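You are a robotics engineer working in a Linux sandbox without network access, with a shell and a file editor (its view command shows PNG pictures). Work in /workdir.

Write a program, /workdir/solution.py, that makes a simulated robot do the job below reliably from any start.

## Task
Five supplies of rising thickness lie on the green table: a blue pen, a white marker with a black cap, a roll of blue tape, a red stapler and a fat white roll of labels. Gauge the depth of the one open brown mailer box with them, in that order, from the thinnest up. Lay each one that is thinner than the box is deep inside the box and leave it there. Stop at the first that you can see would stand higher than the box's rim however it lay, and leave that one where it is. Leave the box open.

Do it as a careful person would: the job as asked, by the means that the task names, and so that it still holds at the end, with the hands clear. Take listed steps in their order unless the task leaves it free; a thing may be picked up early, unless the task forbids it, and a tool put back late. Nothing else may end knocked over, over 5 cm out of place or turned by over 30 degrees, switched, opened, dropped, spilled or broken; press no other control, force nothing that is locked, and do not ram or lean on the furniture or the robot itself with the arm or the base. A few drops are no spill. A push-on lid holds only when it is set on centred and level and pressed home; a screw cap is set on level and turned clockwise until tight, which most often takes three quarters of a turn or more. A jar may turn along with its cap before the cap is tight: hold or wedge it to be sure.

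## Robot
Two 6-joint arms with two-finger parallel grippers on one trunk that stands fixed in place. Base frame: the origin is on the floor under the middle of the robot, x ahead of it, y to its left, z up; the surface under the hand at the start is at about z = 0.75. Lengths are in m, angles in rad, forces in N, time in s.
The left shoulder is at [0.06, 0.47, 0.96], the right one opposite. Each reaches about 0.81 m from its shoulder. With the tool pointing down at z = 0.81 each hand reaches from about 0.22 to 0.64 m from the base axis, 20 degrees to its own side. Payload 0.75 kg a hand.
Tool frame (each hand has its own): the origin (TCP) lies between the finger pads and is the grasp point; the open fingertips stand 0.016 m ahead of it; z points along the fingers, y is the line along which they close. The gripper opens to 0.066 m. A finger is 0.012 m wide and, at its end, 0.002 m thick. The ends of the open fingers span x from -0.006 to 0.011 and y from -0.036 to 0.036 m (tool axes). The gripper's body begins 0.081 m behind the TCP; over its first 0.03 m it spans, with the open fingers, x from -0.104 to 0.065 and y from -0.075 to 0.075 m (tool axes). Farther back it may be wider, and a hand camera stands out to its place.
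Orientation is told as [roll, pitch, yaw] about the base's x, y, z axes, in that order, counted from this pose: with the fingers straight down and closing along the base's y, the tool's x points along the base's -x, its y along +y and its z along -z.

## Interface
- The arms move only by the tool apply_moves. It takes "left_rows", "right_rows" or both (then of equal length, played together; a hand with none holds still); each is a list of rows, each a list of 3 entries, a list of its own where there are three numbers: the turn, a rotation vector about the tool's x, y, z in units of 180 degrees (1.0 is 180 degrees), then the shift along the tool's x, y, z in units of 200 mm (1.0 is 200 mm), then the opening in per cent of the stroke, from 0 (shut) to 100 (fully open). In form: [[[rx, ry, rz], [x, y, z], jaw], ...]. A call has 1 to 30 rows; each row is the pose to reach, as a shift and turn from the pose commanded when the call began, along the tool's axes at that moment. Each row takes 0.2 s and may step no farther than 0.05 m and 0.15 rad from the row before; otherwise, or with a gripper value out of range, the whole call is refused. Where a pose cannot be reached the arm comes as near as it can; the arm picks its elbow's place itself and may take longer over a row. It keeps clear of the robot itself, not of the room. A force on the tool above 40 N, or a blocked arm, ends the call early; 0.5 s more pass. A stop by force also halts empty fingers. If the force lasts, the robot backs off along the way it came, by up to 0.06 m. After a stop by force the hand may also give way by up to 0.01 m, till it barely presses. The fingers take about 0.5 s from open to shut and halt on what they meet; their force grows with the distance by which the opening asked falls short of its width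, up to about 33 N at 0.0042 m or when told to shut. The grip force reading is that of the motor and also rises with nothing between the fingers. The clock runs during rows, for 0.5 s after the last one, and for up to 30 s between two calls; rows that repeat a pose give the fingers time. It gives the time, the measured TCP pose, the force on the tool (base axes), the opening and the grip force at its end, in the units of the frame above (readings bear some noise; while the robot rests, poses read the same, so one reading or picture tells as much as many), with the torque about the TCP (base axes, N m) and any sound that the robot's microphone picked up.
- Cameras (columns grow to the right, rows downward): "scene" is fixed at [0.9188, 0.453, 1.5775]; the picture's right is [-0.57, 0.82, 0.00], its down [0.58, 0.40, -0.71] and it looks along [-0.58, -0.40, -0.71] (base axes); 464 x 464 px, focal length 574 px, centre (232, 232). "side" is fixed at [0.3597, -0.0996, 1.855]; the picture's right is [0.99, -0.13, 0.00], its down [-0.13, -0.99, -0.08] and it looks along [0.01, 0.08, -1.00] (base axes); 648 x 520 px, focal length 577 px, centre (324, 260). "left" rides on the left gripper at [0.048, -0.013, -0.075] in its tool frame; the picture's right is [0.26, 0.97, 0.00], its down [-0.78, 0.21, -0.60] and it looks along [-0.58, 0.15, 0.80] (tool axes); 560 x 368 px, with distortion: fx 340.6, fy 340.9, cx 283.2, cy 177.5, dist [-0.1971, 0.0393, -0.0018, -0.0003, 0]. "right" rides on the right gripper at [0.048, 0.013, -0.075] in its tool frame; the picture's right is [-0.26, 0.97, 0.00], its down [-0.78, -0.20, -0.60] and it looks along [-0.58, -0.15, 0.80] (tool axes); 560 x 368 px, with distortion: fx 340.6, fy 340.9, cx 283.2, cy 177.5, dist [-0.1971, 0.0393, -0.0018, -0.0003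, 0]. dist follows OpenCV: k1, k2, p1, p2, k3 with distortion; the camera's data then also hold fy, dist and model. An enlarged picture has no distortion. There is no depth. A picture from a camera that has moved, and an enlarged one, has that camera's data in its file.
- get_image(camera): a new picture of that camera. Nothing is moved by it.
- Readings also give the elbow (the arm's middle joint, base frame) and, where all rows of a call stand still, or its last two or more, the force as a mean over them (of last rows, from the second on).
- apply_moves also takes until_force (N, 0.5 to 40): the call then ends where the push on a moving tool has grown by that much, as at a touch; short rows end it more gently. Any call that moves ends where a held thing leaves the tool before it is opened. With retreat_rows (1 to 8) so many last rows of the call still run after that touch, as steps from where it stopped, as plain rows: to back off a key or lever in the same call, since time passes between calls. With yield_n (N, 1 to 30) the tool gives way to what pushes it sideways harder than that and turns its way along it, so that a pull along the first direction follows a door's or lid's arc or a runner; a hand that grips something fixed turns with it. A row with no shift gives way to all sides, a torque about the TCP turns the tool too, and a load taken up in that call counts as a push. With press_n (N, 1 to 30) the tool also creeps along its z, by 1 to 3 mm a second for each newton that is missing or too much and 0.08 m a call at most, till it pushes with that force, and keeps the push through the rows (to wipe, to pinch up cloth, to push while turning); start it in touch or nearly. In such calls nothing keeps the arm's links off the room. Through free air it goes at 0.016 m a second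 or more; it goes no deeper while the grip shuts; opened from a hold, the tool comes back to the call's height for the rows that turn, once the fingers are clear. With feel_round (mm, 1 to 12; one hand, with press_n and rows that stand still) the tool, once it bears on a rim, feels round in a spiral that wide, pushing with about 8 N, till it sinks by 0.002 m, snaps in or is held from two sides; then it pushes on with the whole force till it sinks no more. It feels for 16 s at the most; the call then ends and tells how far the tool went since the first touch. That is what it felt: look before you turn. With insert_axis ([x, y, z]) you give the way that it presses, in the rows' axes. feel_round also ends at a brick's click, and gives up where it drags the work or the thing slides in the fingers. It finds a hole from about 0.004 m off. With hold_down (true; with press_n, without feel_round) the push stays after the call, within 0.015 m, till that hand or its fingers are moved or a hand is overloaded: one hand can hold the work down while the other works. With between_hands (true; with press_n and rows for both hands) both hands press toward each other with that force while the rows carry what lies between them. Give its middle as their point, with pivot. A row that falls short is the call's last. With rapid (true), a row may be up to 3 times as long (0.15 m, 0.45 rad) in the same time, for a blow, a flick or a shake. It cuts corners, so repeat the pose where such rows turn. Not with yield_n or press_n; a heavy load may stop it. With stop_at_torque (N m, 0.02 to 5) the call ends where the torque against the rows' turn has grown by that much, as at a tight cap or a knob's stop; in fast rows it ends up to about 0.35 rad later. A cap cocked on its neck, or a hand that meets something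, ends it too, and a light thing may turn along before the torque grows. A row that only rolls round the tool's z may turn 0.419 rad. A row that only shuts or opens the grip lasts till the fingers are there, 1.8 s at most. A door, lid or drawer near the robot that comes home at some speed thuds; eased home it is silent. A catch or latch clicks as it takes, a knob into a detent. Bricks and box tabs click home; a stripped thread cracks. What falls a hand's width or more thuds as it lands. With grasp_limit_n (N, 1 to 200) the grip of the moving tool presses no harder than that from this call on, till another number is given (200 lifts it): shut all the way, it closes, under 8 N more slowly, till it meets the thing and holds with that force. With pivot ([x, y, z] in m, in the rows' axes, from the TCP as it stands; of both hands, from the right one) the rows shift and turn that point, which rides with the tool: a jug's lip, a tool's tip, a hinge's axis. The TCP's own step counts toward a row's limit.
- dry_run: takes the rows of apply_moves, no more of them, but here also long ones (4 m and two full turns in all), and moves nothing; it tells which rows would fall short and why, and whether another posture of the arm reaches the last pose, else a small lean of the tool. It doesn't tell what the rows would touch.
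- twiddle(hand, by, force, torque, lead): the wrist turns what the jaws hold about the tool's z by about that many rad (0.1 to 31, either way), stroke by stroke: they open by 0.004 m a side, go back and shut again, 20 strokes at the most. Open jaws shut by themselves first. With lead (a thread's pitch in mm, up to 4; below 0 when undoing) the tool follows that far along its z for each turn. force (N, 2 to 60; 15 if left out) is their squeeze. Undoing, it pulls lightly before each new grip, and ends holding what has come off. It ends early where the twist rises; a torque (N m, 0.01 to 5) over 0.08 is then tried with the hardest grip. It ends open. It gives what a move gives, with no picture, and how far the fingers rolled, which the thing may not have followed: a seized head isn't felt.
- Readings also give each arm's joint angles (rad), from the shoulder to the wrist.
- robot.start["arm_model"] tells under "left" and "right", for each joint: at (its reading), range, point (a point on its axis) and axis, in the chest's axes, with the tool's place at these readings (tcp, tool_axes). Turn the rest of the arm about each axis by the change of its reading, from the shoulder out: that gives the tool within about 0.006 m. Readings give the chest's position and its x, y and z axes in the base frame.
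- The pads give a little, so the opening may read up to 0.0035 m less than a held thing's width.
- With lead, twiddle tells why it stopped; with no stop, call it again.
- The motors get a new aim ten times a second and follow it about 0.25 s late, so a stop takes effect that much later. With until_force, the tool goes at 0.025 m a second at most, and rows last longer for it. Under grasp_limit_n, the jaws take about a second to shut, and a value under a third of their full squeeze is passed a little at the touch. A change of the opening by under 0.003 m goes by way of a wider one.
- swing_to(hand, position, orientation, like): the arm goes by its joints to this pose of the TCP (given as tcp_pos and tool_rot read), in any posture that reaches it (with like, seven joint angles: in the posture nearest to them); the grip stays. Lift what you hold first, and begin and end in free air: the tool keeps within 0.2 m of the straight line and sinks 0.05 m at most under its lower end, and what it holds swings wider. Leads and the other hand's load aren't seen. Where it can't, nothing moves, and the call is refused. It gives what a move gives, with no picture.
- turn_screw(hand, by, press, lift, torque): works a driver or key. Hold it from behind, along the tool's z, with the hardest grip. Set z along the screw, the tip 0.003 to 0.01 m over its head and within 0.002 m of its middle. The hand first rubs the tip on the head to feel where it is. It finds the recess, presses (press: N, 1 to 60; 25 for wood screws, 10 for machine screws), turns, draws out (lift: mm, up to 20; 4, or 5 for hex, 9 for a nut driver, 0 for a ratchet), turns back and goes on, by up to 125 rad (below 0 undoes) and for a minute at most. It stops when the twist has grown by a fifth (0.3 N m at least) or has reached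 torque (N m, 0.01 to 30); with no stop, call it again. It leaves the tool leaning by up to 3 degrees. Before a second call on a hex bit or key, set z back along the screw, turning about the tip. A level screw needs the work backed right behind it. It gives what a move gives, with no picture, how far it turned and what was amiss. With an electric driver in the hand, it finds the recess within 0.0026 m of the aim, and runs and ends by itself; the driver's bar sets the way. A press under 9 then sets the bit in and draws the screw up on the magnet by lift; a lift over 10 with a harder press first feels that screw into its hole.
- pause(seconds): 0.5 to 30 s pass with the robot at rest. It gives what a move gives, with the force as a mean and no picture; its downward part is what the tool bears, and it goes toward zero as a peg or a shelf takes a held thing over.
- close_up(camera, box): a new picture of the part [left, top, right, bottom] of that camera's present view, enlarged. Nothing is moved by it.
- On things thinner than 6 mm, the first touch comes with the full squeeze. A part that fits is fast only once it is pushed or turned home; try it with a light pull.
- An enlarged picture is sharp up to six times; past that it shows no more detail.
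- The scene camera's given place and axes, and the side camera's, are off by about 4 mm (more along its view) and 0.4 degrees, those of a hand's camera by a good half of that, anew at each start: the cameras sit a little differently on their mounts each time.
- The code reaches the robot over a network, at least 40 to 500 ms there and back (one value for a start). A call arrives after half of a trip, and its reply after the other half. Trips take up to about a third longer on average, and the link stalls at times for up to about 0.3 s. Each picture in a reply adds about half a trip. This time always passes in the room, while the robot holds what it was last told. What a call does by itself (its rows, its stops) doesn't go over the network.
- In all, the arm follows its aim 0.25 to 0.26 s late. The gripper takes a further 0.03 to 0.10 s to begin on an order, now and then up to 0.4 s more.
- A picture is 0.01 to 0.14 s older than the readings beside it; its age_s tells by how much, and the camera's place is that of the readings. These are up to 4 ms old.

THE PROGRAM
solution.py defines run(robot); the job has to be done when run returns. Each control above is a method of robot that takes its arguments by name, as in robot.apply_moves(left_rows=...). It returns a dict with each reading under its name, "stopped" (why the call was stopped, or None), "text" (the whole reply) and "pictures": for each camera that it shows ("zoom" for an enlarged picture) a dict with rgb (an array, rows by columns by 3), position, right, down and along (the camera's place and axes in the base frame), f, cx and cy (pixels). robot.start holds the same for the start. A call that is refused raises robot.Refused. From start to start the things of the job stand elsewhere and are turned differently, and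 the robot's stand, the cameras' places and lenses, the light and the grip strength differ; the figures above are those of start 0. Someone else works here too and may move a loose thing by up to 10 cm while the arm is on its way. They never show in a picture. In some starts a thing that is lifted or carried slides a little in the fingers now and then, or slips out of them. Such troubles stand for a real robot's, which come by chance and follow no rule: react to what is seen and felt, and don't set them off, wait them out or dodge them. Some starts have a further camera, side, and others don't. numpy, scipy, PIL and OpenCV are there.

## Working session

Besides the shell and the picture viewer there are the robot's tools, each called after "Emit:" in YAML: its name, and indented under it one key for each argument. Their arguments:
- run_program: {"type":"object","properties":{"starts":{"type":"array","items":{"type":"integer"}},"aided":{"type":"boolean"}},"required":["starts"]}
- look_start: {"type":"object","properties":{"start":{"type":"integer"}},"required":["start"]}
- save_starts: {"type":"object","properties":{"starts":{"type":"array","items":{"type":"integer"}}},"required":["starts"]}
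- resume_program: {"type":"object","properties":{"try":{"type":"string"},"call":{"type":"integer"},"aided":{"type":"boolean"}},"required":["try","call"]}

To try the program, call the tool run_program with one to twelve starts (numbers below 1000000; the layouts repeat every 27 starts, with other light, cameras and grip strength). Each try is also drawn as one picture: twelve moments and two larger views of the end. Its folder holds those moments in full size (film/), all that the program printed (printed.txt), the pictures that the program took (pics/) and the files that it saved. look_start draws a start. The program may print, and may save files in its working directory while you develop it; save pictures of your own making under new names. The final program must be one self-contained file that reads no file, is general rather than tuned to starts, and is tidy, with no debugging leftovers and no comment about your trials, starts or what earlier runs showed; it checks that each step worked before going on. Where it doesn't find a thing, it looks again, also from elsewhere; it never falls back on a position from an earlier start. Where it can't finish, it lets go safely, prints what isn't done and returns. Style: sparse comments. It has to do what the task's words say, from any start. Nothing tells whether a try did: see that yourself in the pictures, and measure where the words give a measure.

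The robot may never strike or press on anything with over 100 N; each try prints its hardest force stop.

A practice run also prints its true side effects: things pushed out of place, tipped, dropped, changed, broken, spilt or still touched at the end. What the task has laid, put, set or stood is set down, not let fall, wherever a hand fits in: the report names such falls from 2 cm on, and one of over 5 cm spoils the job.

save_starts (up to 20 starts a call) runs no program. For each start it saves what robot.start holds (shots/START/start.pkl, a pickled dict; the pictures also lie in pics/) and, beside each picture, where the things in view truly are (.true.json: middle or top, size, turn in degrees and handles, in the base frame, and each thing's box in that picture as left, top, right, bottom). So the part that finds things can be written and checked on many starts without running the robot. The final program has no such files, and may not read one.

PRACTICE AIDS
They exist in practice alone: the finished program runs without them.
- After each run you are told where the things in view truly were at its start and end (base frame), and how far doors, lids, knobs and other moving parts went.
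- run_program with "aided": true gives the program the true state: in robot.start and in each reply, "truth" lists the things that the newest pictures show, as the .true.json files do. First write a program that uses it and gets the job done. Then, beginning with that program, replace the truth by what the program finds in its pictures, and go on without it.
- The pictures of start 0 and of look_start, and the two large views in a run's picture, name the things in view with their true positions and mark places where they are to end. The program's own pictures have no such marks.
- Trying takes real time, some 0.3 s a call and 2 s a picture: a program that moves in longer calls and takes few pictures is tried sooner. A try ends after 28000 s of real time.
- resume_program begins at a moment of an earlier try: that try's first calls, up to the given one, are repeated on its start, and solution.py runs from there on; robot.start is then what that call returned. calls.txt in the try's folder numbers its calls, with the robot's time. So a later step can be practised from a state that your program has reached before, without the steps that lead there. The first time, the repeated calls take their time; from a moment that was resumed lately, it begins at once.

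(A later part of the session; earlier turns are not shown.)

```bash
cd /workdir && wc -l src/*.py && cat src/a_kin.py src/b_world.py
```

```text
   141 src/a_kin.py
   344 src/b_world.py
   294 src/c_plan.py
   453 src/d_see.py
   263 src/e_arm.py
   330 src/f_job.py
    54 src/x_debug.py
    31 src/x_dry.py
    52 src/x_exp3.py
    36 src/x_fric.py
    73 src/x_job.py
    24 src/x_rise.py
    20 src/x_short.py
    21 src/x_swing.py
    17 src/x_truth.py
  2153 total
import math
from contextlib import suppress
from itertools import takewhile

import cv2
import numpy as np
from scipy import ndimage
from scipy.spatial.transform import Rotation

TABLE = 0.75
UP = np.array([0.0, 0.0, 1.0])
DOWN = np.diag([-1.0, 1.0, -1.0])


def turn(axis, angle):
    angle = np.asarray(angle, float)
    i, j = (axis + 1) % 3, (axis + 2) % 3
    R = np.zeros(angle.shape + (3, 3))
    R[..., axis, axis] = 1
    R[..., i, i] = R[..., j, j] = np.cos(angle)
    R[..., j, i] = np.sin(angle)
    R[..., i, j] = -R[..., j, i]
    return R


def rotvec(R):
    return Rotation.from_matrix(R).as_rotvec()


def rotmat(v):
    return Rotation.from_rotvec(v).as_matrix()


def wrap(angle):
    return (angle + math.pi) % (2 * math.pi) - math.pi


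def norm(v):
    return np.linalg.norm(v, axis=-1)


def apply(R, v):
    return np.einsum("...ij,...j->...i", R, v)


# ---------------------------------------------------------------- arms

SIDE = {"left": 1, "right": -1}
OTHER = {"left": "right", "right": "left"}
UPPER, FORE, HAND, CRANK = 0.3058, 0.3, 0.1998, 0.196
TIP, STROKE, PINCH = 0.016, 0.066, np.array([0.002, 0, 0.008])
FLANGE = np.array([[0.0, 0, 1], [0, 1, 0], [-1, 0, 0]])
Q_LOW = np.array([-2.2, -1.2, 0.38, -2.2, 0.3, -2.9])
Q_HIGH = np.array([2.2, 1.205, 2.75, 2.2, 2.05, 2.9])
STRETCHED = 1.0


def shoulder(hand):
    return np.array([0.06, 0.47 * SIDE[hand], 0.96])


def links(hand, q):
    """Origin and axes of the upper arm, forearm, wrist link and tool at joint angles q."""
    a, s, e, r, w, t = np.moveaxis(np.asarray(q, float), -1, 0)
    heading = turn(2, a)
    upper = heading @ turn(1, s + CRANK - math.pi / 2)
    elbow = shoulder(hand) + UPPER * upper[..., 0]
    fore = heading @ turn(1, s + e - math.pi / 2) @ turn(0, r)
    wrist = elbow + FORE * fore[..., 0]
    link = fore @ turn(1, w)
    return (elbow, upper), (wrist, fore), (wrist, link), (wrist + HAND * link[..., 0], link @ turn(0, t) @ FLANGE)


def overhang(q):
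    """How far out from the shoulder the wrist is, seen from above."""
    return UPPER * np.sin(q[..., 1] + CRANK) + FORE * np.sin(q[..., 1] + q[..., 2])


def forward(hand, q):
    return links(hand, q)[3]


def inverse(hand, p, R):
    """Elbow-up joint angles for a tool pose, and whether they are usable."""
    d = p - HAND * R[..., 2] - shoulder(hand)
    a = np.arctan2(d[..., 1], d[..., 0])
    length = norm(d)
    bend = np.arccos(np.clip((length ** 2 - UPPER ** 2 - FORE ** 2) / (2 * UPPER * FORE), -1, 1))
    s = (np.arctan2(norm(d[..., :2]), d[..., 2]) - CRANK
         - np.arctan2(FORE * np.sin(bend), UPPER + FORE * np.cos(bend)))
    e = bend + CRANK
    M = np.swapaxes(turn(2, a) @ turn(1, s + e - math.pi / 2), -1, -2) @ R @ FLANGE.T
    q = np.stack([a, s, e, np.arctan2(M[..., 1, 0], -M[..., 2, 0]),
                  np.arccos(np.clip(M[..., 0, 0], -1, 1)),
                  np.arctan2(M[..., 0, 1], M[..., 0, 2])], -1)
    return q, np.all((q > Q_LOW) & (q < Q_HIGH), -1)


def tool_spheres(hand, gap):
    """Rows of x, y, z, radius in the tool frame; the fingers come first."""
    balls = []
    for s in (-1, 1):
        for x0, x1, z, r in ((-0.003, 0.008, 0.013, 0.003), (-0.006, 0.01, 0.001, 0.006),
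                             (-0.01, 0.013, -0.015, 0.0095), (-0.014, 0.016, -0.036, 0.015),
                             (-0.006, 0.006, -0.06, 0.016)):
            balls += [(x, s * (gap / 2 + min(r, 0.015)), z, r) for x in (x0, x1)]
    for s in (-1, 1):
        for x, y in ((0.008, 0.064), (0.014, 0.04), (0.019, 0.014)):
            balls += [(k * x, s * y, -0.086, 0.016) for k in (-1, 1)]
        balls += [(-0.106, s * 0.008, -0.116, 0.021), (-0.086, s * 0.008, -0.129, 0.021)]
    balls += [(0.055, -0.015 * SIDE[hand], -0.084, 0.013), (-0.05, 0, -0.128, 0.017), (0, 0, -0.114, 0.031)]
    return np.array(balls)


FINGERS = 20
LINK_SPHERES = (
    np.array([(0, 0, 0, 0.055), (-0.05, 0, 0, 0.05), (-0.11, 0, 0, 0.04), (-0.17, 0, 0, 0.04)]),
    np.array([(0, 0.015, 0, 0.021), (0, -0.015, 0, 0.021), (-0.005, 0, 0, 0.028), (-0.03, 0, 0, 0.028),
              (-0.058, 0, 0, 0.028), (-0.085, 0, 0, 0.028), (-0.064, -0.023, 0, 0.027),
              (-0.085, -0.023, 0, 0.027), (-0.115, 0, 0, 0.026), (-0.14, 0, 0, 0.026), (-0.165, 0, 0, 0.026),
              (-0.19, 0, 0, 0.026), (-0.215, 0, 0, 0.028), (-0.245, 0, 0, 0.04), (-0.27, 0, 0, 0.048)]),
    np.array([(0.025, 0.013, 0, 0.02), (0.025, -0.013, 0, 0.02), (0.052, 0.011, 0.002, 0.023),
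              (0.052, -0.011, 0.002, 0.023), (0.048, 0, 0.02, 0.023)]))


def arm_spheres(hand, q, tool):
    frames = links(hand, q)[::-1]
    parts = (tool,) + LINK_SPHERES[::-1]
    centres = [p[:, None] + balls[:, :3] @ np.swapaxes(R, 1, 2) for (p, R), balls in zip(frames, parts)]
    return np.concatenate(centres, 1), np.concatenate([balls[:, 3] for balls in parts])


def joints_of(reading, hand):
    a, s, _, e, r, w, t = reading[hand + "_joint angles"]
    k = -SIDE[hand]
    return np.array([k * a, s, e, k * r, w, k * t])


def pose_of(reading, hand):
    R = Rotation.from_euler("xyz", reading[hand + "_tool_rot"]).as_matrix() @ DOWN
    return np.array(reading[hand + "_tcp_pos"]), R


# ---------------------------------------------------------------- things

FLOOR, RIM = TABLE + 0.003, TABLE + 0.084
INNER = np.array([0.162, 0.1405])
HINGE = np.array([0.0, 0.151, TABLE + 0.082])
OPEN_LID, TOPPLED, FLAT_LID = np.radians([112, 160, 175])
LID_MARGIN, TALL_MARGIN = 0.014, 0.015
ORDER = ("pen", "marker", "tape", "stapler", "labels")
SIZE = {"pen": (0.142, 0.011, 0.01), "marker": (0.135, 0.019, 0.018), "tape": (0.112, 0.112, 0.025),
        "stapler": (0.15, 0.038, 0.058), "labels": (0.09, 0.09, 0.106)}
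BORE = {"tape": 0.038, "labels": 0.0}
HEAVY = "stapler"


def slab(P, low, high):
    gaps = [np.maximum(low[i] - P[..., i], P[..., i] - high[i]) for i in range(len(low))]
    outside = np.sqrt(sum(np.maximum(g, 0) ** 2 for g in gaps))
    return outside + np.minimum(np.maximum.reduce(gaps), 0)


def thing_distance(name, P):
    """Signed distance of points in the thing's frame, whose origin is under its middle."""
    length, width, height = SIZE[name]
    if name in BORE:
        flat = np.stack([np.hypot(P[..., 0], P[..., 1]), P[..., 2]], -1)
        return slab(flat, (BORE[name] or -1, 0), (length / 2, height))
    return slab(P, (-length / 2, -width / 2, 0), (length / 2, width / 2, height))


def thing_spheres(name):
    length, width, height = SIZE[name]
    if name in BORE:
        r = height / 2
        return np.array([((length / 2 - r) * math.cos(a), (length / 2 - r) * math.sin(a), r, r)
                         for a in np.arange(14) * math.pi / 7])
    r = min(width, height) / 2
    return np.array([(x, 0, z, r) for z in sorted({r, height - r})
                     for x in np.linspace(r - length / 2, length / 2 - r, 7)])


def local(P, pose):
    return (P - pose[0]) @ pose[1]


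def flat_pose(x, y, yaw, z=TABLE):
    return np.array([x, y, z]), turn(2, yaw)


def compose(a, b):
    return a[0] + apply(a[1], b[0]), a[1] @ b[1]


def invert(pose):
    R = np.swapaxes(pose[1], -1, -2)
    return -apply(R, pose[0]), R


def placed(balls, pose):
    return pose[0][..., None, :] + balls[:, :3] @ np.swapaxes(pose[1], -1, -2)


def swung(held, angle, shift=0):
    """A held thing's pose in the tool frame after it has turned about the pinch."""
    return compose((PINCH + shift, turn(1, angle)), (held[0] - PINCH, held[1]))


def lid_axes(angle):
    """Columns: along the hinge, up the lid, and out of its inner face."""
    return turn(0, math.pi - angle)


class Box:
    """The open mailer: x runs along the hinge and y toward it."""
    STEP, CORNER, SHAPE = 0.005, np.array([0, -0.27, TABLE - 0.02]), (62, 142, 116)
    fields = {}

    def __init__(self, x, y, yaw, lid):
        self.state, self.flat = np.array([x, y, yaw, lid]), lid > TOPPLED
        self.pose = flat_pose(x, y, yaw, 0.0)

    @staticmethod
    def body_distance(Q):
        return np.minimum.reduce([slab(Q, (0.162, -0.152, 0), (0.176, 0.151, RIM)),
                                  slab(Q, (-1, -0.146, 0), (0.176, -0.1405, RIM)),
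                                  slab(Q, (-1, 0.1405, 0), (0.176, 0.151, RIM))])

    @staticmethod
    def lid_distance(Q, angle):
        L = (Q - HINGE) @ lid_axes(angle)
        return np.minimum.reduce([slab(L, (-1, 0, -0.003), (0.17, 0.302, 0.002)),
                                  slab(L, (-1, 0.302, -0.003), (0.18, 0.38, 0.002)),
                                  slab(L, (0.165, 0, 0), (0.17, 0.295, 0.068)),
                                  slab(L, (0.176, 0.302, 0), (0.18, 0.365, 0.07))])

    @classmethod
    def field(cls, degrees):
        """Distance to the box; the lid falls flat if it is nudged, so it counts as thicker than it is."""
        if degrees not in cls.fields:
            Q = np.stack(np.indices(cls.SHAPE, np.float32), -1) * cls.STEP + cls.CORNER
            angle = math.radians(degrees)
            lid = cls.lid_distance(Q, angle) - LID_MARGIN * (angle < TOPPLED)
            cls.fields[degrees] = np.minimum(cls.body_distance(Q), lid).astype(np.float32)
        return cls.fields[degrees]

    def folded(self, P):
        """Points in the box's frame, mirrored into one half of it."""
        Q = local(P, self.pose)
        Q[..., 0] = abs(Q[..., 0])
        return Q

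    def distance(self, P):
        index = np.moveaxis((self.folded(P) - self.CORNER) / self.STEP, -1, 0)
        return ndimage.map_coordinates(self.field(round(math.degrees(self.state[3]))), index,
                                       order=1, mode="nearest")

    def hides(self, P, eye):
        """Whether the box stands between the points and an eye."""
        Q, way = local(P, self.pose), (eye - P) @ self.pose[1]
        steps = np.arange(0.003, 0.55, 0.0035)[:, None]
        Q = np.float32(Q[..., None, :] + np.minimum(steps / norm(way)[..., None, None], 1) * way[..., None, :])
        Q[..., 0] = abs(Q[..., 0])
        return np.minimum(self.body_distance(Q), self.lid_distance(Q, self.state[3])).min(-1) < -0.0004

    def parts(self):
        """Corners of the body and of the lid with its flaps."""
        body = np.array([(x, y, z) for x in (-0.18, 0.18) for y in (-0.155, 0.155) for z in (TABLE, RIM)])
        lid = np.array([(x, y, z) for x in (-0.185, 0.185) for y in (0, 0.385) for z in (-0.005, 0.07)])
        return placed(body, self.pose), placed(lid @ lid_axes(self.state[3]).T + HINGE, self.pose)

    def inset(self, P):
        """How far points are inside the walls, seen from above."""
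        return np.min(INNER - abs(local(P, self.pose)[..., :2]), -1)


class World:
    """What the arms must keep clear of."""
    CELL, CORNER, SHAPE = 0.005, np.array([0.1, -0.8]), (180, 320)
    CELLS = np.dstack([np.stack(np.indices(SHAPE), -1) * CELL + CORNER, np.full(SHAPE, TABLE)])
    CLUTTER_HEIGHT = 0.085

    def __init__(self):
        self.box = self.reading = None
        self.things = {}
        self.clutter = self.bare = np.full(self.SHAPE, -1.0)
        self.arms, self.band = {}, np.array([-0.52, 0.52])

    def lookup(self, grid, P):
        index = np.moveaxis((P[..., :2] - self.CORNER) / self.CELL, -1, 0)
        return ndimage.map_coordinates(grid, index, order=1, mode="nearest")

    def fixed_distance(self, P):
        """Distance to the box, to the robot's stand, and to the unknown room on both sides of the supplies."""
        aside = np.maximum(-slab(P[..., 1:], self.band[:1], self.band[1:]), 0.33 - P[..., 0])
        stand = slab(P, (-0.3, -0.6, 0), (0.18, 0.6, TABLE + 0.083)) + 0.003
        return np.minimum.reduce([self.box.distance(P), stand, aside])

    def put(self, name, pose):
        self.things[name] = pose
        self.band = np.array([min(self.band[0], pose[0][1] - 0.21), max(self.band[1], pose[0][1] + 0.25)])

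    def other_arm_distance(self, hand, P):
        balls = self.arms[OTHER[hand]]
        gaps = (P * P).sum(-1)[..., None] - 2 * P @ balls[:, :3].T + (balls[:, :3] ** 2).sum(1)
        return (np.sqrt(abs(gaps)) - balls[:, 3]).min(-1)

    def loose_distance(self, P, skip=()):
        d = np.full(P.shape[:-1], 0.2)
        for name, pose in self.things.items():
            if name not in skip:
                d = np.minimum(d, thing_distance(name, local(P, pose)) - TALL_MARGIN * (name == "labels"))
        beside, height = self.lookup(self.clutter, P), P[..., 2] - TABLE
        mound = np.maximum.reduce([beside, 0.7 * (beside + height - 0.035), height - self.CLUTTER_HEIGHT])
        return np.minimum(d, mound)

    def set_arm(self, hand, q):
        (elbow, _), (wrist, _), _, (p, R) = links(hand, q)
        balls = [(*(p + R @ c), r) for c, r in (((0, 0, -0.03), 0.06), ((0, 0, -0.1), 0.085),
                                                ((-0.09, 0, -0.12), 0.045))]
        balls += [(*c, 0.055) for c in np.linspace(wrist, elbow, 4)]
        balls += [(*shoulder(hand), 0.1), (*(shoulder(hand) + elbow) / 2, 0.07)]
        self.arms[hand] = np.array(balls)


# ---------------------------------------------------------------- paths

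LEVER = np.array([0.5, 0.5, 0.35, 0.2, 0.22, 0.12])
BRACKET = np.array([[-0.106, 0, -0.116], [-0.086, 0, -0.129]])
BERTHS = (0.022, 0.022), (0.012, 0.015), (0.012, -1), (0.004, -1), (-0.004, -1)


def self_clearance(hand, q):
    """Gap between the gripper's bracket and the forearm, and between the hand and its own base."""
    _, (wrist, fore), _, (p, R) = links(hand, q)
    P = (p[:, None] + BRACKET @ np.swapaxes(R, 1, 2) - wrist[:, None]) @ fore
    bracket = slab(P, (-0.3, -0.045, -0.022), (0, 0.022, 0.022)).min(1) - 0.01
    body = p - 0.1 * R[..., 2]
    return np.minimum(bracket, norm((body - shoulder(hand))[:, :2]) - 0.17)


class Space:
    """Clearance of one arm, with what it carries, as a function of its joint angles."""

    def __init__(self, world, hand, gap=STROKE, load=None):
        self.world, self.hand = world, hand
        self.tool = tool_spheres(hand, gap)
        self.skip, self.up, self.dangle = (), None, 0
        self.limits = np.array([Q_LOW, Q_HIGH])
        if load:
            name, held = load
            balls = thing_spheres(name)
            self.tool = np.vstack([self.tool, np.c_[placed(balls, held), balls[:, 3]]])
            self.skip, self.up = (name,), held[1][:, 2]
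            self.dangle = 0.05 if name in BORE else norm(placed(balls, held) - PINCH).max() + balls[0, 3]

    def swing_gaps(self, q):
        """Gaps to what the load would meet if it swung down in the fingers."""
        if not self.dangle:
            return np.ones((len(q), 1))
        p, R = forward(self.hand, q)
        level = np.cross(R[..., 1], UP)[:, None] * np.array([0, 0, -0.7, 0.7])[:, None]
        C = (p + R @ PINCH)[:, None] + self.dangle * (level - np.outer([0.5, 1, 0.7, 0.7], UP))
        C[..., 2] = np.maximum(C[..., 2], FLOOR)
        return np.minimum(self.world.fixed_distance(C), self.world.loose_distance(C, self.skip) + 0.02)

    def gaps(self, q):
        """Gaps to the fixed obstacles, to the table and what lies on it, to the arm itself, and for a swing."""
        C, r = arm_spheres(self.hand, q, self.tool)
        n = len(self.tool)
        fixed = np.minimum(self.world.fixed_distance(C), self.world.other_arm_distance(self.hand, C))
        loose = np.minimum(self.world.loose_distance(C[:, :n], self.skip), C[:, :n, 2] - FLOOR)
        own = np.c_[self_clearance(self.hand, q) + 0.015, 0.2 * (q[:, 2] - Q_LOW[2]) + 0.005]
        return fixed - r, loose + 0.008 - r[:n], own, self.swing_gaps(q) + 0.012

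    def clearances(self, q):
        return np.stack([gaps.min(1) for gaps in self.gaps(q)], 1)

    def lid_gap(self, q):
        (C, r), box = arm_spheres(self.hand, q[None], self.tool), self.world.box
        return (box.lid_distance(box.folded(C), box.state[3]) - r).min()

    def strain(self, q):
        *gaps, swing = self.gaps(q)
        gaps = np.hstack(gaps + [0.02 + 0.5 * swing])
        cost = (np.maximum(0.05 - gaps, 0) ** 3).sum(1) * 600 + np.maximum(0.03 - gaps.min(1), 0) ** 2 * 600
        R = forward(self.hand, q)[1]
        up = -R[:, 2, 2] if self.up is None else R[:, 2] @ self.up
        return cost + (1 - up) ** 2 * (0.02 if self.up is None else 0.15)


def resample(path, step=None, count=None):
    along = np.r_[0, np.cumsum(norm(np.diff(path, axis=0) * LEVER) + 1e-9)]
    at = np.linspace(0, along[-1], count or int(along[-1] / step) + 2)
    return np.stack([np.interp(at, along, path[:, j]) for j in range(6)], 1)


def connect(slack, start, goal, limits, rng, tries=900):
    """Two random trees grown toward each other; None if they do not meet."""
    def grow(tree, target, reach):
        nodes, parents = tree
        i = int(np.argmin(norm((np.array(nodes) - target) * LEVER)))
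        line = resample(np.array([nodes[i], target]), 0.012)[1:]
        part = line[:reach]
        blocked = np.flatnonzero(slack(part) < 0)
        n = blocked[0] if len(blocked) else len(part)
        for k in sorted({*range(3, n, 4), n - 1} - {-1}):
            nodes.append(line[k])
            parents.append(i)
            i = len(nodes) - 1
        return n > 0, n == len(line)

    def branch(tree):
        i, out = len(tree[0]) - 1, []
        while i >= 0:
            out.append(tree[0][i])
            i = tree[1][i]
        return out

    trees = ([start], [-1]), ([goal], [-1])
    if grow(trees[0], goal, 999)[1]:
        return np.array([start, goal])
    for k in range(tries):
        a, b = trees[k % 2], trees[1 - k % 2]
        seed = a[0][rng.integers(len(a[0]))]
        target = np.clip(seed + rng.normal(size=6) * rng.choice([0.02, 0.06, 0.15]) / LEVER, *limits)
        if grow(a, target, 16)[0] and grow(b, a[0][-1], 999)[1]:
            return np.array(branch(trees[0])[::-1] + branch(trees[1]))
    return None


def ease(space, path, slack):
    """Shorten a path and push it away from obstacles."""
    def merit(q):
        return space.strain(q).mean() + 0.02 * len(q) * ((np.diff(q, axis=0) * LEVER) ** 2).sum()

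    path = resample(path, 0.012)
    for rounds in range(3):
        q = resample(path, count=int(np.clip(len(resample(path, 0.018)), 6, 60)))
        n = len(q) - 2
        smooth = np.linalg.inv(2.2 * np.eye(n) - np.eye(n, k=1) - np.eye(n, k=-1))
        value, step = merit(q), 0.02
        for _ in range(22):
            probes = q[1:-1] + np.r_[np.zeros((1, 6)), np.diag(0.001 / LEVER)][:, None]
            costs = space.strain(probes.reshape(-1, 6)).reshape(7, n)
            slope = (costs[1:] - costs[0]).T / 0.001 / len(q) - 0.04 * len(q) * np.diff(q, 2, axis=0) * LEVER
            way = smooth @ slope
            way /= norm(way).max() + 1e-12
            while step > 3e-4:
                trial = q.copy()
                trial[1:-1] = np.clip(q[1:-1] - step * way / LEVER, *space.limits)
                new = merit(trial)
                if new < value and slack(resample(trial, 0.01)).min() > -0.002:
                    q, value, step, path = trial, new, min(step * 1.6, 0.05), trial
                    break
                step /= 2
            else:
                break
    return path, value


def route(space, start, goal, rng):
    """A joint path that keeps a load low and the widest berth it can; near its ends it may be as tight as they are."""
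    ends = np.array([start, goal])
    at_ends = space.clearances(ends) - 0.003

    def slack(q):
        away = norm((q[:, None] - ends) * LEVER)[..., None]
        return np.minimum((space.clearances(q) - np.minimum((at_ends + 0.2 * away).min(1), berth)).min(1),
                          ceiling - forward(space.hand, q)[0][:, 2])

    low = [max(TABLE + 0.27, forward(space.hand, ends)[0][:, 2].max() + 0.02)] if space.dangle else []
    for ceiling, near, swing in [(z, *gaps) for z in low for gaps in BERTHS[:4]] + [(2, *gaps) for gaps in BERTHS]:
        berth, found = np.array([near, near, near, swing]), []
        for _ in range(3):
            path = connect(slack, start, goal, space.limits, rng)
            if path is None:
                break
            found.append(ease(space, path, slack))
            if len(path) == 2:
                break
        if found:
            return min(found, key=lambda f: f[1])[0]
    return None
```

```bash
cd /workdir && cat src/f_job.py
```

```text
# ---------------------------------------------------------------- the job

ATTEMPTS, LOOKS, RECKLESS = 12, 40, 20
GRIPPED = {"pen": (0.006, 0.014), "marker": (0.012, 0.021), "tape": (0.012, 0.024), "stapler": (0.027, 0.043)}
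SEARCH = World.CELLS[20:120:6, 40:281:6]


def state_of(pose):
    p, R = pose
    return np.array([p[0], p[1], math.atan2(R[1, 0], R[0, 0]), p[2]])


class Job:
    def __init__(self, robot):
        self.robot, self.rng, self.world = robot, np.random.default_rng(0), World()
        self.arms = {hand: Arm(robot, self.world, hand, self.rng) for hand in SIDE}
        self.planner = Planner(self.world, self.rng)
        self.gains = {camera: white_balance(p["rgb"]) for camera, p in robot.start["pictures"].items()}
        self.fixed = [camera for camera in TRUST if camera in self.gains]
        self.depth = self.box_score = None
        self.misses, self.hints, self.looks = [], [], LOOKS
        self.carry = self.site = self.trying = None
        self.laid = set()

    def view(self, camera, reply=None):
        reply = reply or self.robot.get_image(camera=camera)
        return View(camera, reply["pictures"][camera], self.world.reading, self.gains[camera])

    def find_box(self, views, keep=False):
        """Tells whether the box has moved; with keep, an estimate that still fits stays as it is."""
        old = self.world.box
        fit = locate_box(views, self.rng, old)
        if old and fit[2] < 0.7 * self.box_score:
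            fit = max(fit, locate_box(views, self.rng), key=lambda found: found[2])
        box, depth, score = fit
        moved = not old or norm(np.vstack(box.parts()) - np.vstack(old.parts())).max() > 0.025
        DEBUG("box", np.round(box.state[:2], 3), np.degrees(box.state[2:]).round(1), round(depth, 4), round(score, 2), moved, CHECK("box", box.state))
        if keep and (not moved or score < 0.6 * self.box_score):
            return False
        self.world.box, self.depth = box, self.depth or depth
        if not keep:
            self.box_score = score
        return moved

    def missed(self, name, x):
        """How often the hand has not found the thing there."""
        return sum(norm(x[:2] - at[:2]) < 0.025 for other, at in self.misses if other == name)

    def belief(self, name, x):
        """What earlier looks say for or against the thing lying there."""
        value = -0.1 * self.missed(name, x) ** 2
        if name in self.world.things:
            change = x - state_of(self.world.things[name])
            value += (0.18 + 0.02 * math.cos(change[2])) * math.exp(-(norm(change[:2]) / 0.04) ** 2)
        return value

    def spot(self, views, names):
        """Looks for these things, the unmistakable ones first; returns those that were seen."""
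        seen = set()
        for name in ("tape", "stapler", "labels", "marker", "pen"):
            if name in names:
                x, evidence = identify(name, views, self.rng, self.world.box, lambda x: self.belief(name, x))
                DEBUG("  spot", name, x if x is None else np.round(x, 3), round(evidence, 2), CHECK(name, x))
                if evidence > (0.45 if name in SPAN else 0.2):
                    self.world.put(name, flat_pose(*x[:3], FLOOR if self.world.box.inset(x[:3]) > 0 else TABLE))
                    seen.add(name)
                elif x is not None:
                    self.hints.append(x[:2])
            if name in seen or name not in names:
                for view in views:
                    view.cover(outline(name, state_of(self.world.things[name])))
        return seen

    def withdraw(self):
        """Parks the arms, one that stands behind the lid last."""
        for arm in sorted(self.arms.values(), key=lambda arm: arm.way_back is not None):
            arm.park()

    def survey(self, wanted):
        """Finds the box and the things with the arms out of the way."""
        self.withdraw()
        views = [self.view(camera) for camera in self.fixed]
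        self.find_box(views)
        unseen = 1 - np.max([view.sees(SEARCH + 0.01 * UP, self.world.box) for view in views], 0)
        self.hints = []
        seen = self.spot(views, ORDER)
        map_table(self.world, views)
        self.search({name for name in ORDER if name not in seen and (name in wanted or name not in self.world.things)},
                    unseen)

    def search(self, missing, unseen):
        """Looks with the hand cameras: first where there was a hint, then where the fixed cameras are blind."""
        interest = (0.3 + unseen) * (self.world.lookup(self.world.clutter, SEARCH) > 0) * ramp(SEARCH[..., 0], 1, 0.3)
        self.hints += [self.world.things[name][0][:2] for name in missing & set(self.world.things)]
        fresh = 1
        for look in range(min(self.looks, 20)):
            if missing <= ({"labels"} if look > 3 else set()):
                break
            self.looks -= 1
            while self.hints:
                interest += 20 * np.exp(-(norm(SEARCH[..., :2] - self.hints.pop()) / 0.05) ** 2) * fresh
            target = SEARCH.reshape(-1, 3)[ndimage.gaussian_filter(interest, 2, mode="constant").argmax()]
            hand, p, R = self.planner.lookout(target)
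            DEBUG("  search", missing, target, hand)
            self.arms[OTHER[hand]].park()
            self.arms[hand].jaw = STROKE
            self.arms[hand].go(p, R)
            view = self.view(hand)
            near = norm(SEARCH - target)
            fresh = fresh * (near > 0.08)
            interest *= 1 - np.maximum(view.sees(SEARCH, self.world.box) * (near < 0.2), near < 0.08) * 0.9
            missing -= self.spot([view], missing)
        if missing - {"labels"}:
            raise Missing("not found: " + ", ".join(sorted(missing - {"labels"})))

    def follow(self, name, arm, reach):
        """Corrects the thing's pose by the hand camera; tells whether it is there."""
        expected = state_of(self.world.things[name])
        x, score, share = track(name, self.view(arm.hand), expected, reach, self.rng, self.world.box)
        DEBUG("  follow", name, np.round((x - expected) * (1000, 1000, 57.3, 1000), 1), round(score, 2), round(share, 2), CHECK(name, x))
        if score < np.clip(0.3 * share, 0.08, 0.18):
            return False
        self.world.things[name] = flat_pose(*x[:3], expected[3])
        return True

    def in_box(self, name):
        inset = self.world.box.inset(placed(thing_spheres(name), self.world.things[name]))
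        return inset.min() > -0.025 and (name in self.laid or inset.mean() > -0.006)

    def effort(self, name):
        return self.planner.pick_cost(name, self.carry[None], self.world.things[name])[0]

    def approach(self, name, arm, height):
        """Hovers over the thing, aiming anew until the hand camera finds it there; returns the pose to grip it in."""
        carry, things = self.carry, self.world.things
        seen_at, bearable = things[name][0], self.effort(name) + 3
        p, R = pick_pose(name, carry, things[name])
        for _ in range(3):
            self.trying = p, R
            arm.go(arm.above(p, R, height), R)
            if not self.follow(name, arm, 0.035) and not self.missed(name, seen_at):
                self.misses.append((name, seen_at))
                raise Change(f"the {name} is not where it was seen")
            p, R = pick_pose(name, carry, things[name])
            if norm(p - self.trying[0]) < 0.022:
                return p, R
            if self.effort(name) > bearable:
                break
        raise Trouble(f"the {name} cannot be gripped as planned")

    def pick(self, name):
        carry, seen_at = self.carry, self.world.things[name][0]
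        arm, depth = self.arms[hand_of(carry)], SIZE[name][2] - tip_height(name, carry)
        if self.effort(name) > RECKLESS:
            raise Trouble(f"the {name} cannot be reached without a knock")
        self.arms[OTHER[arm.hand]].park()
        self.laid.discard(name)
        arm.jaw = OPEN[name]
        p, R = self.approach(name, arm, depth + 0.025)
        arm.line(arm.above(p, R, depth + 0.02), R)
        short = arm.lower(p, R, 0.009 if name == "pen" else 0.002)
        if short < 0.012:
            arm.grip(0)
        DEBUG("  width", arm.width, "short", round(short * 1000, 1))
        low, high = GRIPPED[name]
        if not low < arm.width < high:
            self.misses.append((name, seen_at))
            raise Trouble(f"the fingers did not get the {name}")
        meant = invert(grip_pose(name, carry))
        held, off, _, score = in_hand(name, self.view(arm.hand), arm.pose, meant, self.rng, False)
        if score > 0.2 and abs(off) > 0.02:
            raise Trouble(f"the {name} was gripped at the wrong place")
        carry[RELAY], arm.load, arm.swing = 0, (name, held if score > 0.2 else meant), 0
        self.misses = []
        arm.rise(0.035)

    def committed(self, arm):
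        """Whether the hand is over the box with a load that it can only take down from there."""
        return arm.laden(arm.q) and self.world.box.inset(arm.pose[0]) > 0

    def check_hold(self, name, arm):
        if arm.width < GRIPPED[name][0] - 0.002:
            arm.load = None
            raise Change(f"the {name} slipped out of the fingers")

    def bring(self, arm, p, R, boxed):
        """Brings a held thing over its place; where that is tight, the other hand keeps the lid from falling flat."""
        helper, hover = self.arms[OTHER[arm.hand]], arm.above(p, R, 0.1)
        tight = arm.space().lid_gap(inverse(arm.hand, p, R)[0]) < 0.042
        if helper.way_back and not boxed:
            self.withdraw()
        elif boxed and tight and not helper.way_back and not self.world.box.flat:
            arm.go(hover, R, 0.04)
            stand = self.planner.backstop(helper.hand)
            if stand:
                with suppress(Trouble):
                    helper.prop(*stand)
        arm.go(hover, R)

    def lay(self, name, arm, insist=False):
        self.check_hold(name, arm)
        (p, R), pose, rest, sink = laying(name, self.carry, self.site)
        self.trying, boxed = (p, R), rest[0][2] > TABLE
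        DEBUG("  lay at", np.round(state_of(rest), 3), "sink", round(float(laying(name, self.carry, self.site)[3]), 3))
        if not (boxed and self.committed(arm)):
            self.bring(arm, p, R, boxed)
        self.check_hold(name, arm)
        if not insist and self.find_box([self.view(camera) for camera in self.fixed], keep=True):
            raise Change("the box has moved")
        arm.swing = swing_of(name, self.view(arm.hand), arm.pose, arm.load[1], self.rng)
        DEBUG("  swing", round(arm.swing, 2), 0, "planned slope", round(self.carry[SLOPE], 2), CHECK(name, state_of(rest)))
        arc = arm.arc(p, R, rest[0][2]) if arm.swing else None
        # A thing held at a steep slope is let down further, so that it rests on its low end.
        beyond = arm.room_below(p, R) if sink > 0.022 else 0
        DEBUG("  beyond", beyond)
        if arc is not None:
            arm.unswing(arc)
        elif boxed and abs(arm.swing) > SWUNG:
            print(f"The {name} has swung in the fingers: gripping it anew.")
            self.carry, self.site = self.planner.onto_table(name, self.planner.plans[name], self.carry)[0]
            return self.lay(name, arm)
        else:
            arm.go(arm.above(p, R, 0.03), R)
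            arm.squeeze = LOOSE if arm.swing or beyond > 0.005 else FIRM
        arm.swing = 0
        # The box is light: fingers that bear on its floor as they open would drag it along.
        short = arm.lower(p + 0.004 * UP, R, beyond, 0.004) if boxed else arm.lower(p, R, 0.004)
        self.check_hold(name, arm)
        balls = thing_spheres(name)
        on_others = (self.world.loose_distance(placed(balls, pose), (name,)) - balls[:, 3]).min() < 0.012
        # A stapler that has slid down in the fingers reaches the floor early.
        leeway = 0.035 if not boxed else 0.022 if on_others else 0.05 if name == HEAVY else 0.015
        if short > leeway and not insist:
            raise Trouble(f"the {name} met something before it was down")
        DEBUG("  before release", arm.width, self.robot.get_image(camera=arm.hand) and CHECK(name, state_of(rest)))
        arm.load, self.world.things[name] = None, rest
        if boxed:
            self.laid.add(name)
        else:
            self.planner.relays[name] += 1
        arm.grip(WIDTH[name] + LET_GO)
        arm.rise(SIZE[name][2] - tip_height(name, self.carry) + 0.012)
        return self.follow(name, arm, 0.035) and self.in_box(name)

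    def holder(self):
        return next((arm for arm in self.arms.values() if arm.load), None)

    def recover(self):
        """Opens empty fingers and lifts a low hand clear."""
        for arm in self.arms.values():
            with suppress(Trouble):
                if arm.load:
                    self.check_hold(arm.load[0], arm)
            with suppress(Trouble):
                if not arm.load and arm.jaw == 0:
                    arm.grip(min(arm.width + 0.03, STROKE))
                if arm.pose[0][2] < RIM and not self.committed(arm):
                    arm.rise(min(RIM + 0.015 - arm.pose[0][2], 0.06))

    def stow(self, names):
        """Brings the first of these things into the box; tells whether it is seen lying there."""
        name, setbacks, regrips = names[0], 0, 0
        for _ in range(ATTEMPTS):
            try:
                arm, self.trying = self.holder(), None
                if arm:
                    setbacks += 1
                    committed = self.committed(arm)
                    self.carry, self.site = (self.planner.replan(names, self.carry, committed)
                                             if setbacks % 3 or committed
                                             else self.planner.onto_table(name, held=self.carry)[0])
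                else:
                    self.survey([name])
                    inside = self.in_box(name)
                    if inside and (name in self.laid or regrips == 2):
                        return True
                    carry, self.site = self.planner.plan(names)
                    self.carry, regrips = carry.copy(), regrips + inside
                    # What has fallen into the box is laid anew, if the hand can get at it there.
                    if inside and self.effort(name) > RECKLESS / 2:
                        return True
                    self.pick(name)
                if self.lay(name, self.holder()):
                    return True
            except Trouble as trouble:
                if isinstance(trouble, Missing) and not self.looks:
                    break
                print(f"Trying again: {trouble}.")
                if self.trying and not isinstance(trouble, (Change, Halt)):
                    self.planner.failures.append(self.trying)
                self.recover()
        return False

    def work(self):
        """Returns what is not done."""
        self.find_box([self.view(camera, self.robot.start) for camera in self.gains])
        fitting = list(takewhile(lambda name: min(SIZE[name]) < self.depth and name in SPAN, ORDER))
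        print(f"The box is {self.depth * 1000:.0f} mm deep: it takes the {', '.join(fitting)}.")
        for k in range(len(fitting)):
            DEBUG("=====", fitting[k])
            if not self.stow(fitting[k:]):
                return fitting[k:]
        self.survey([])
        return [name for name in fitting if not self.in_box(name)]

    def finish(self):
        """Sets down what is still held and takes the hands away."""
        for _ in range(4):
            try:
                arm = self.holder()
                if arm:
                    self.carry, self.site = self.planner.onto_table(arm.load[0], held=self.carry)[0]
                    self.lay(arm.load[0], arm, insist=True)
                return self.withdraw()
            except Trouble:
                self.recover()


def run(robot):
    job = Job(robot)
    try:
        left_out = job.work()
        print("Not done: not in the box: " + ", ".join(left_out) if left_out else "Done.")
    except Exception as trouble:
        DEBUG(traceback.format_exc())
        print(f"Not done: {trouble}.")
    if job.world.box:
        job.finish()
```

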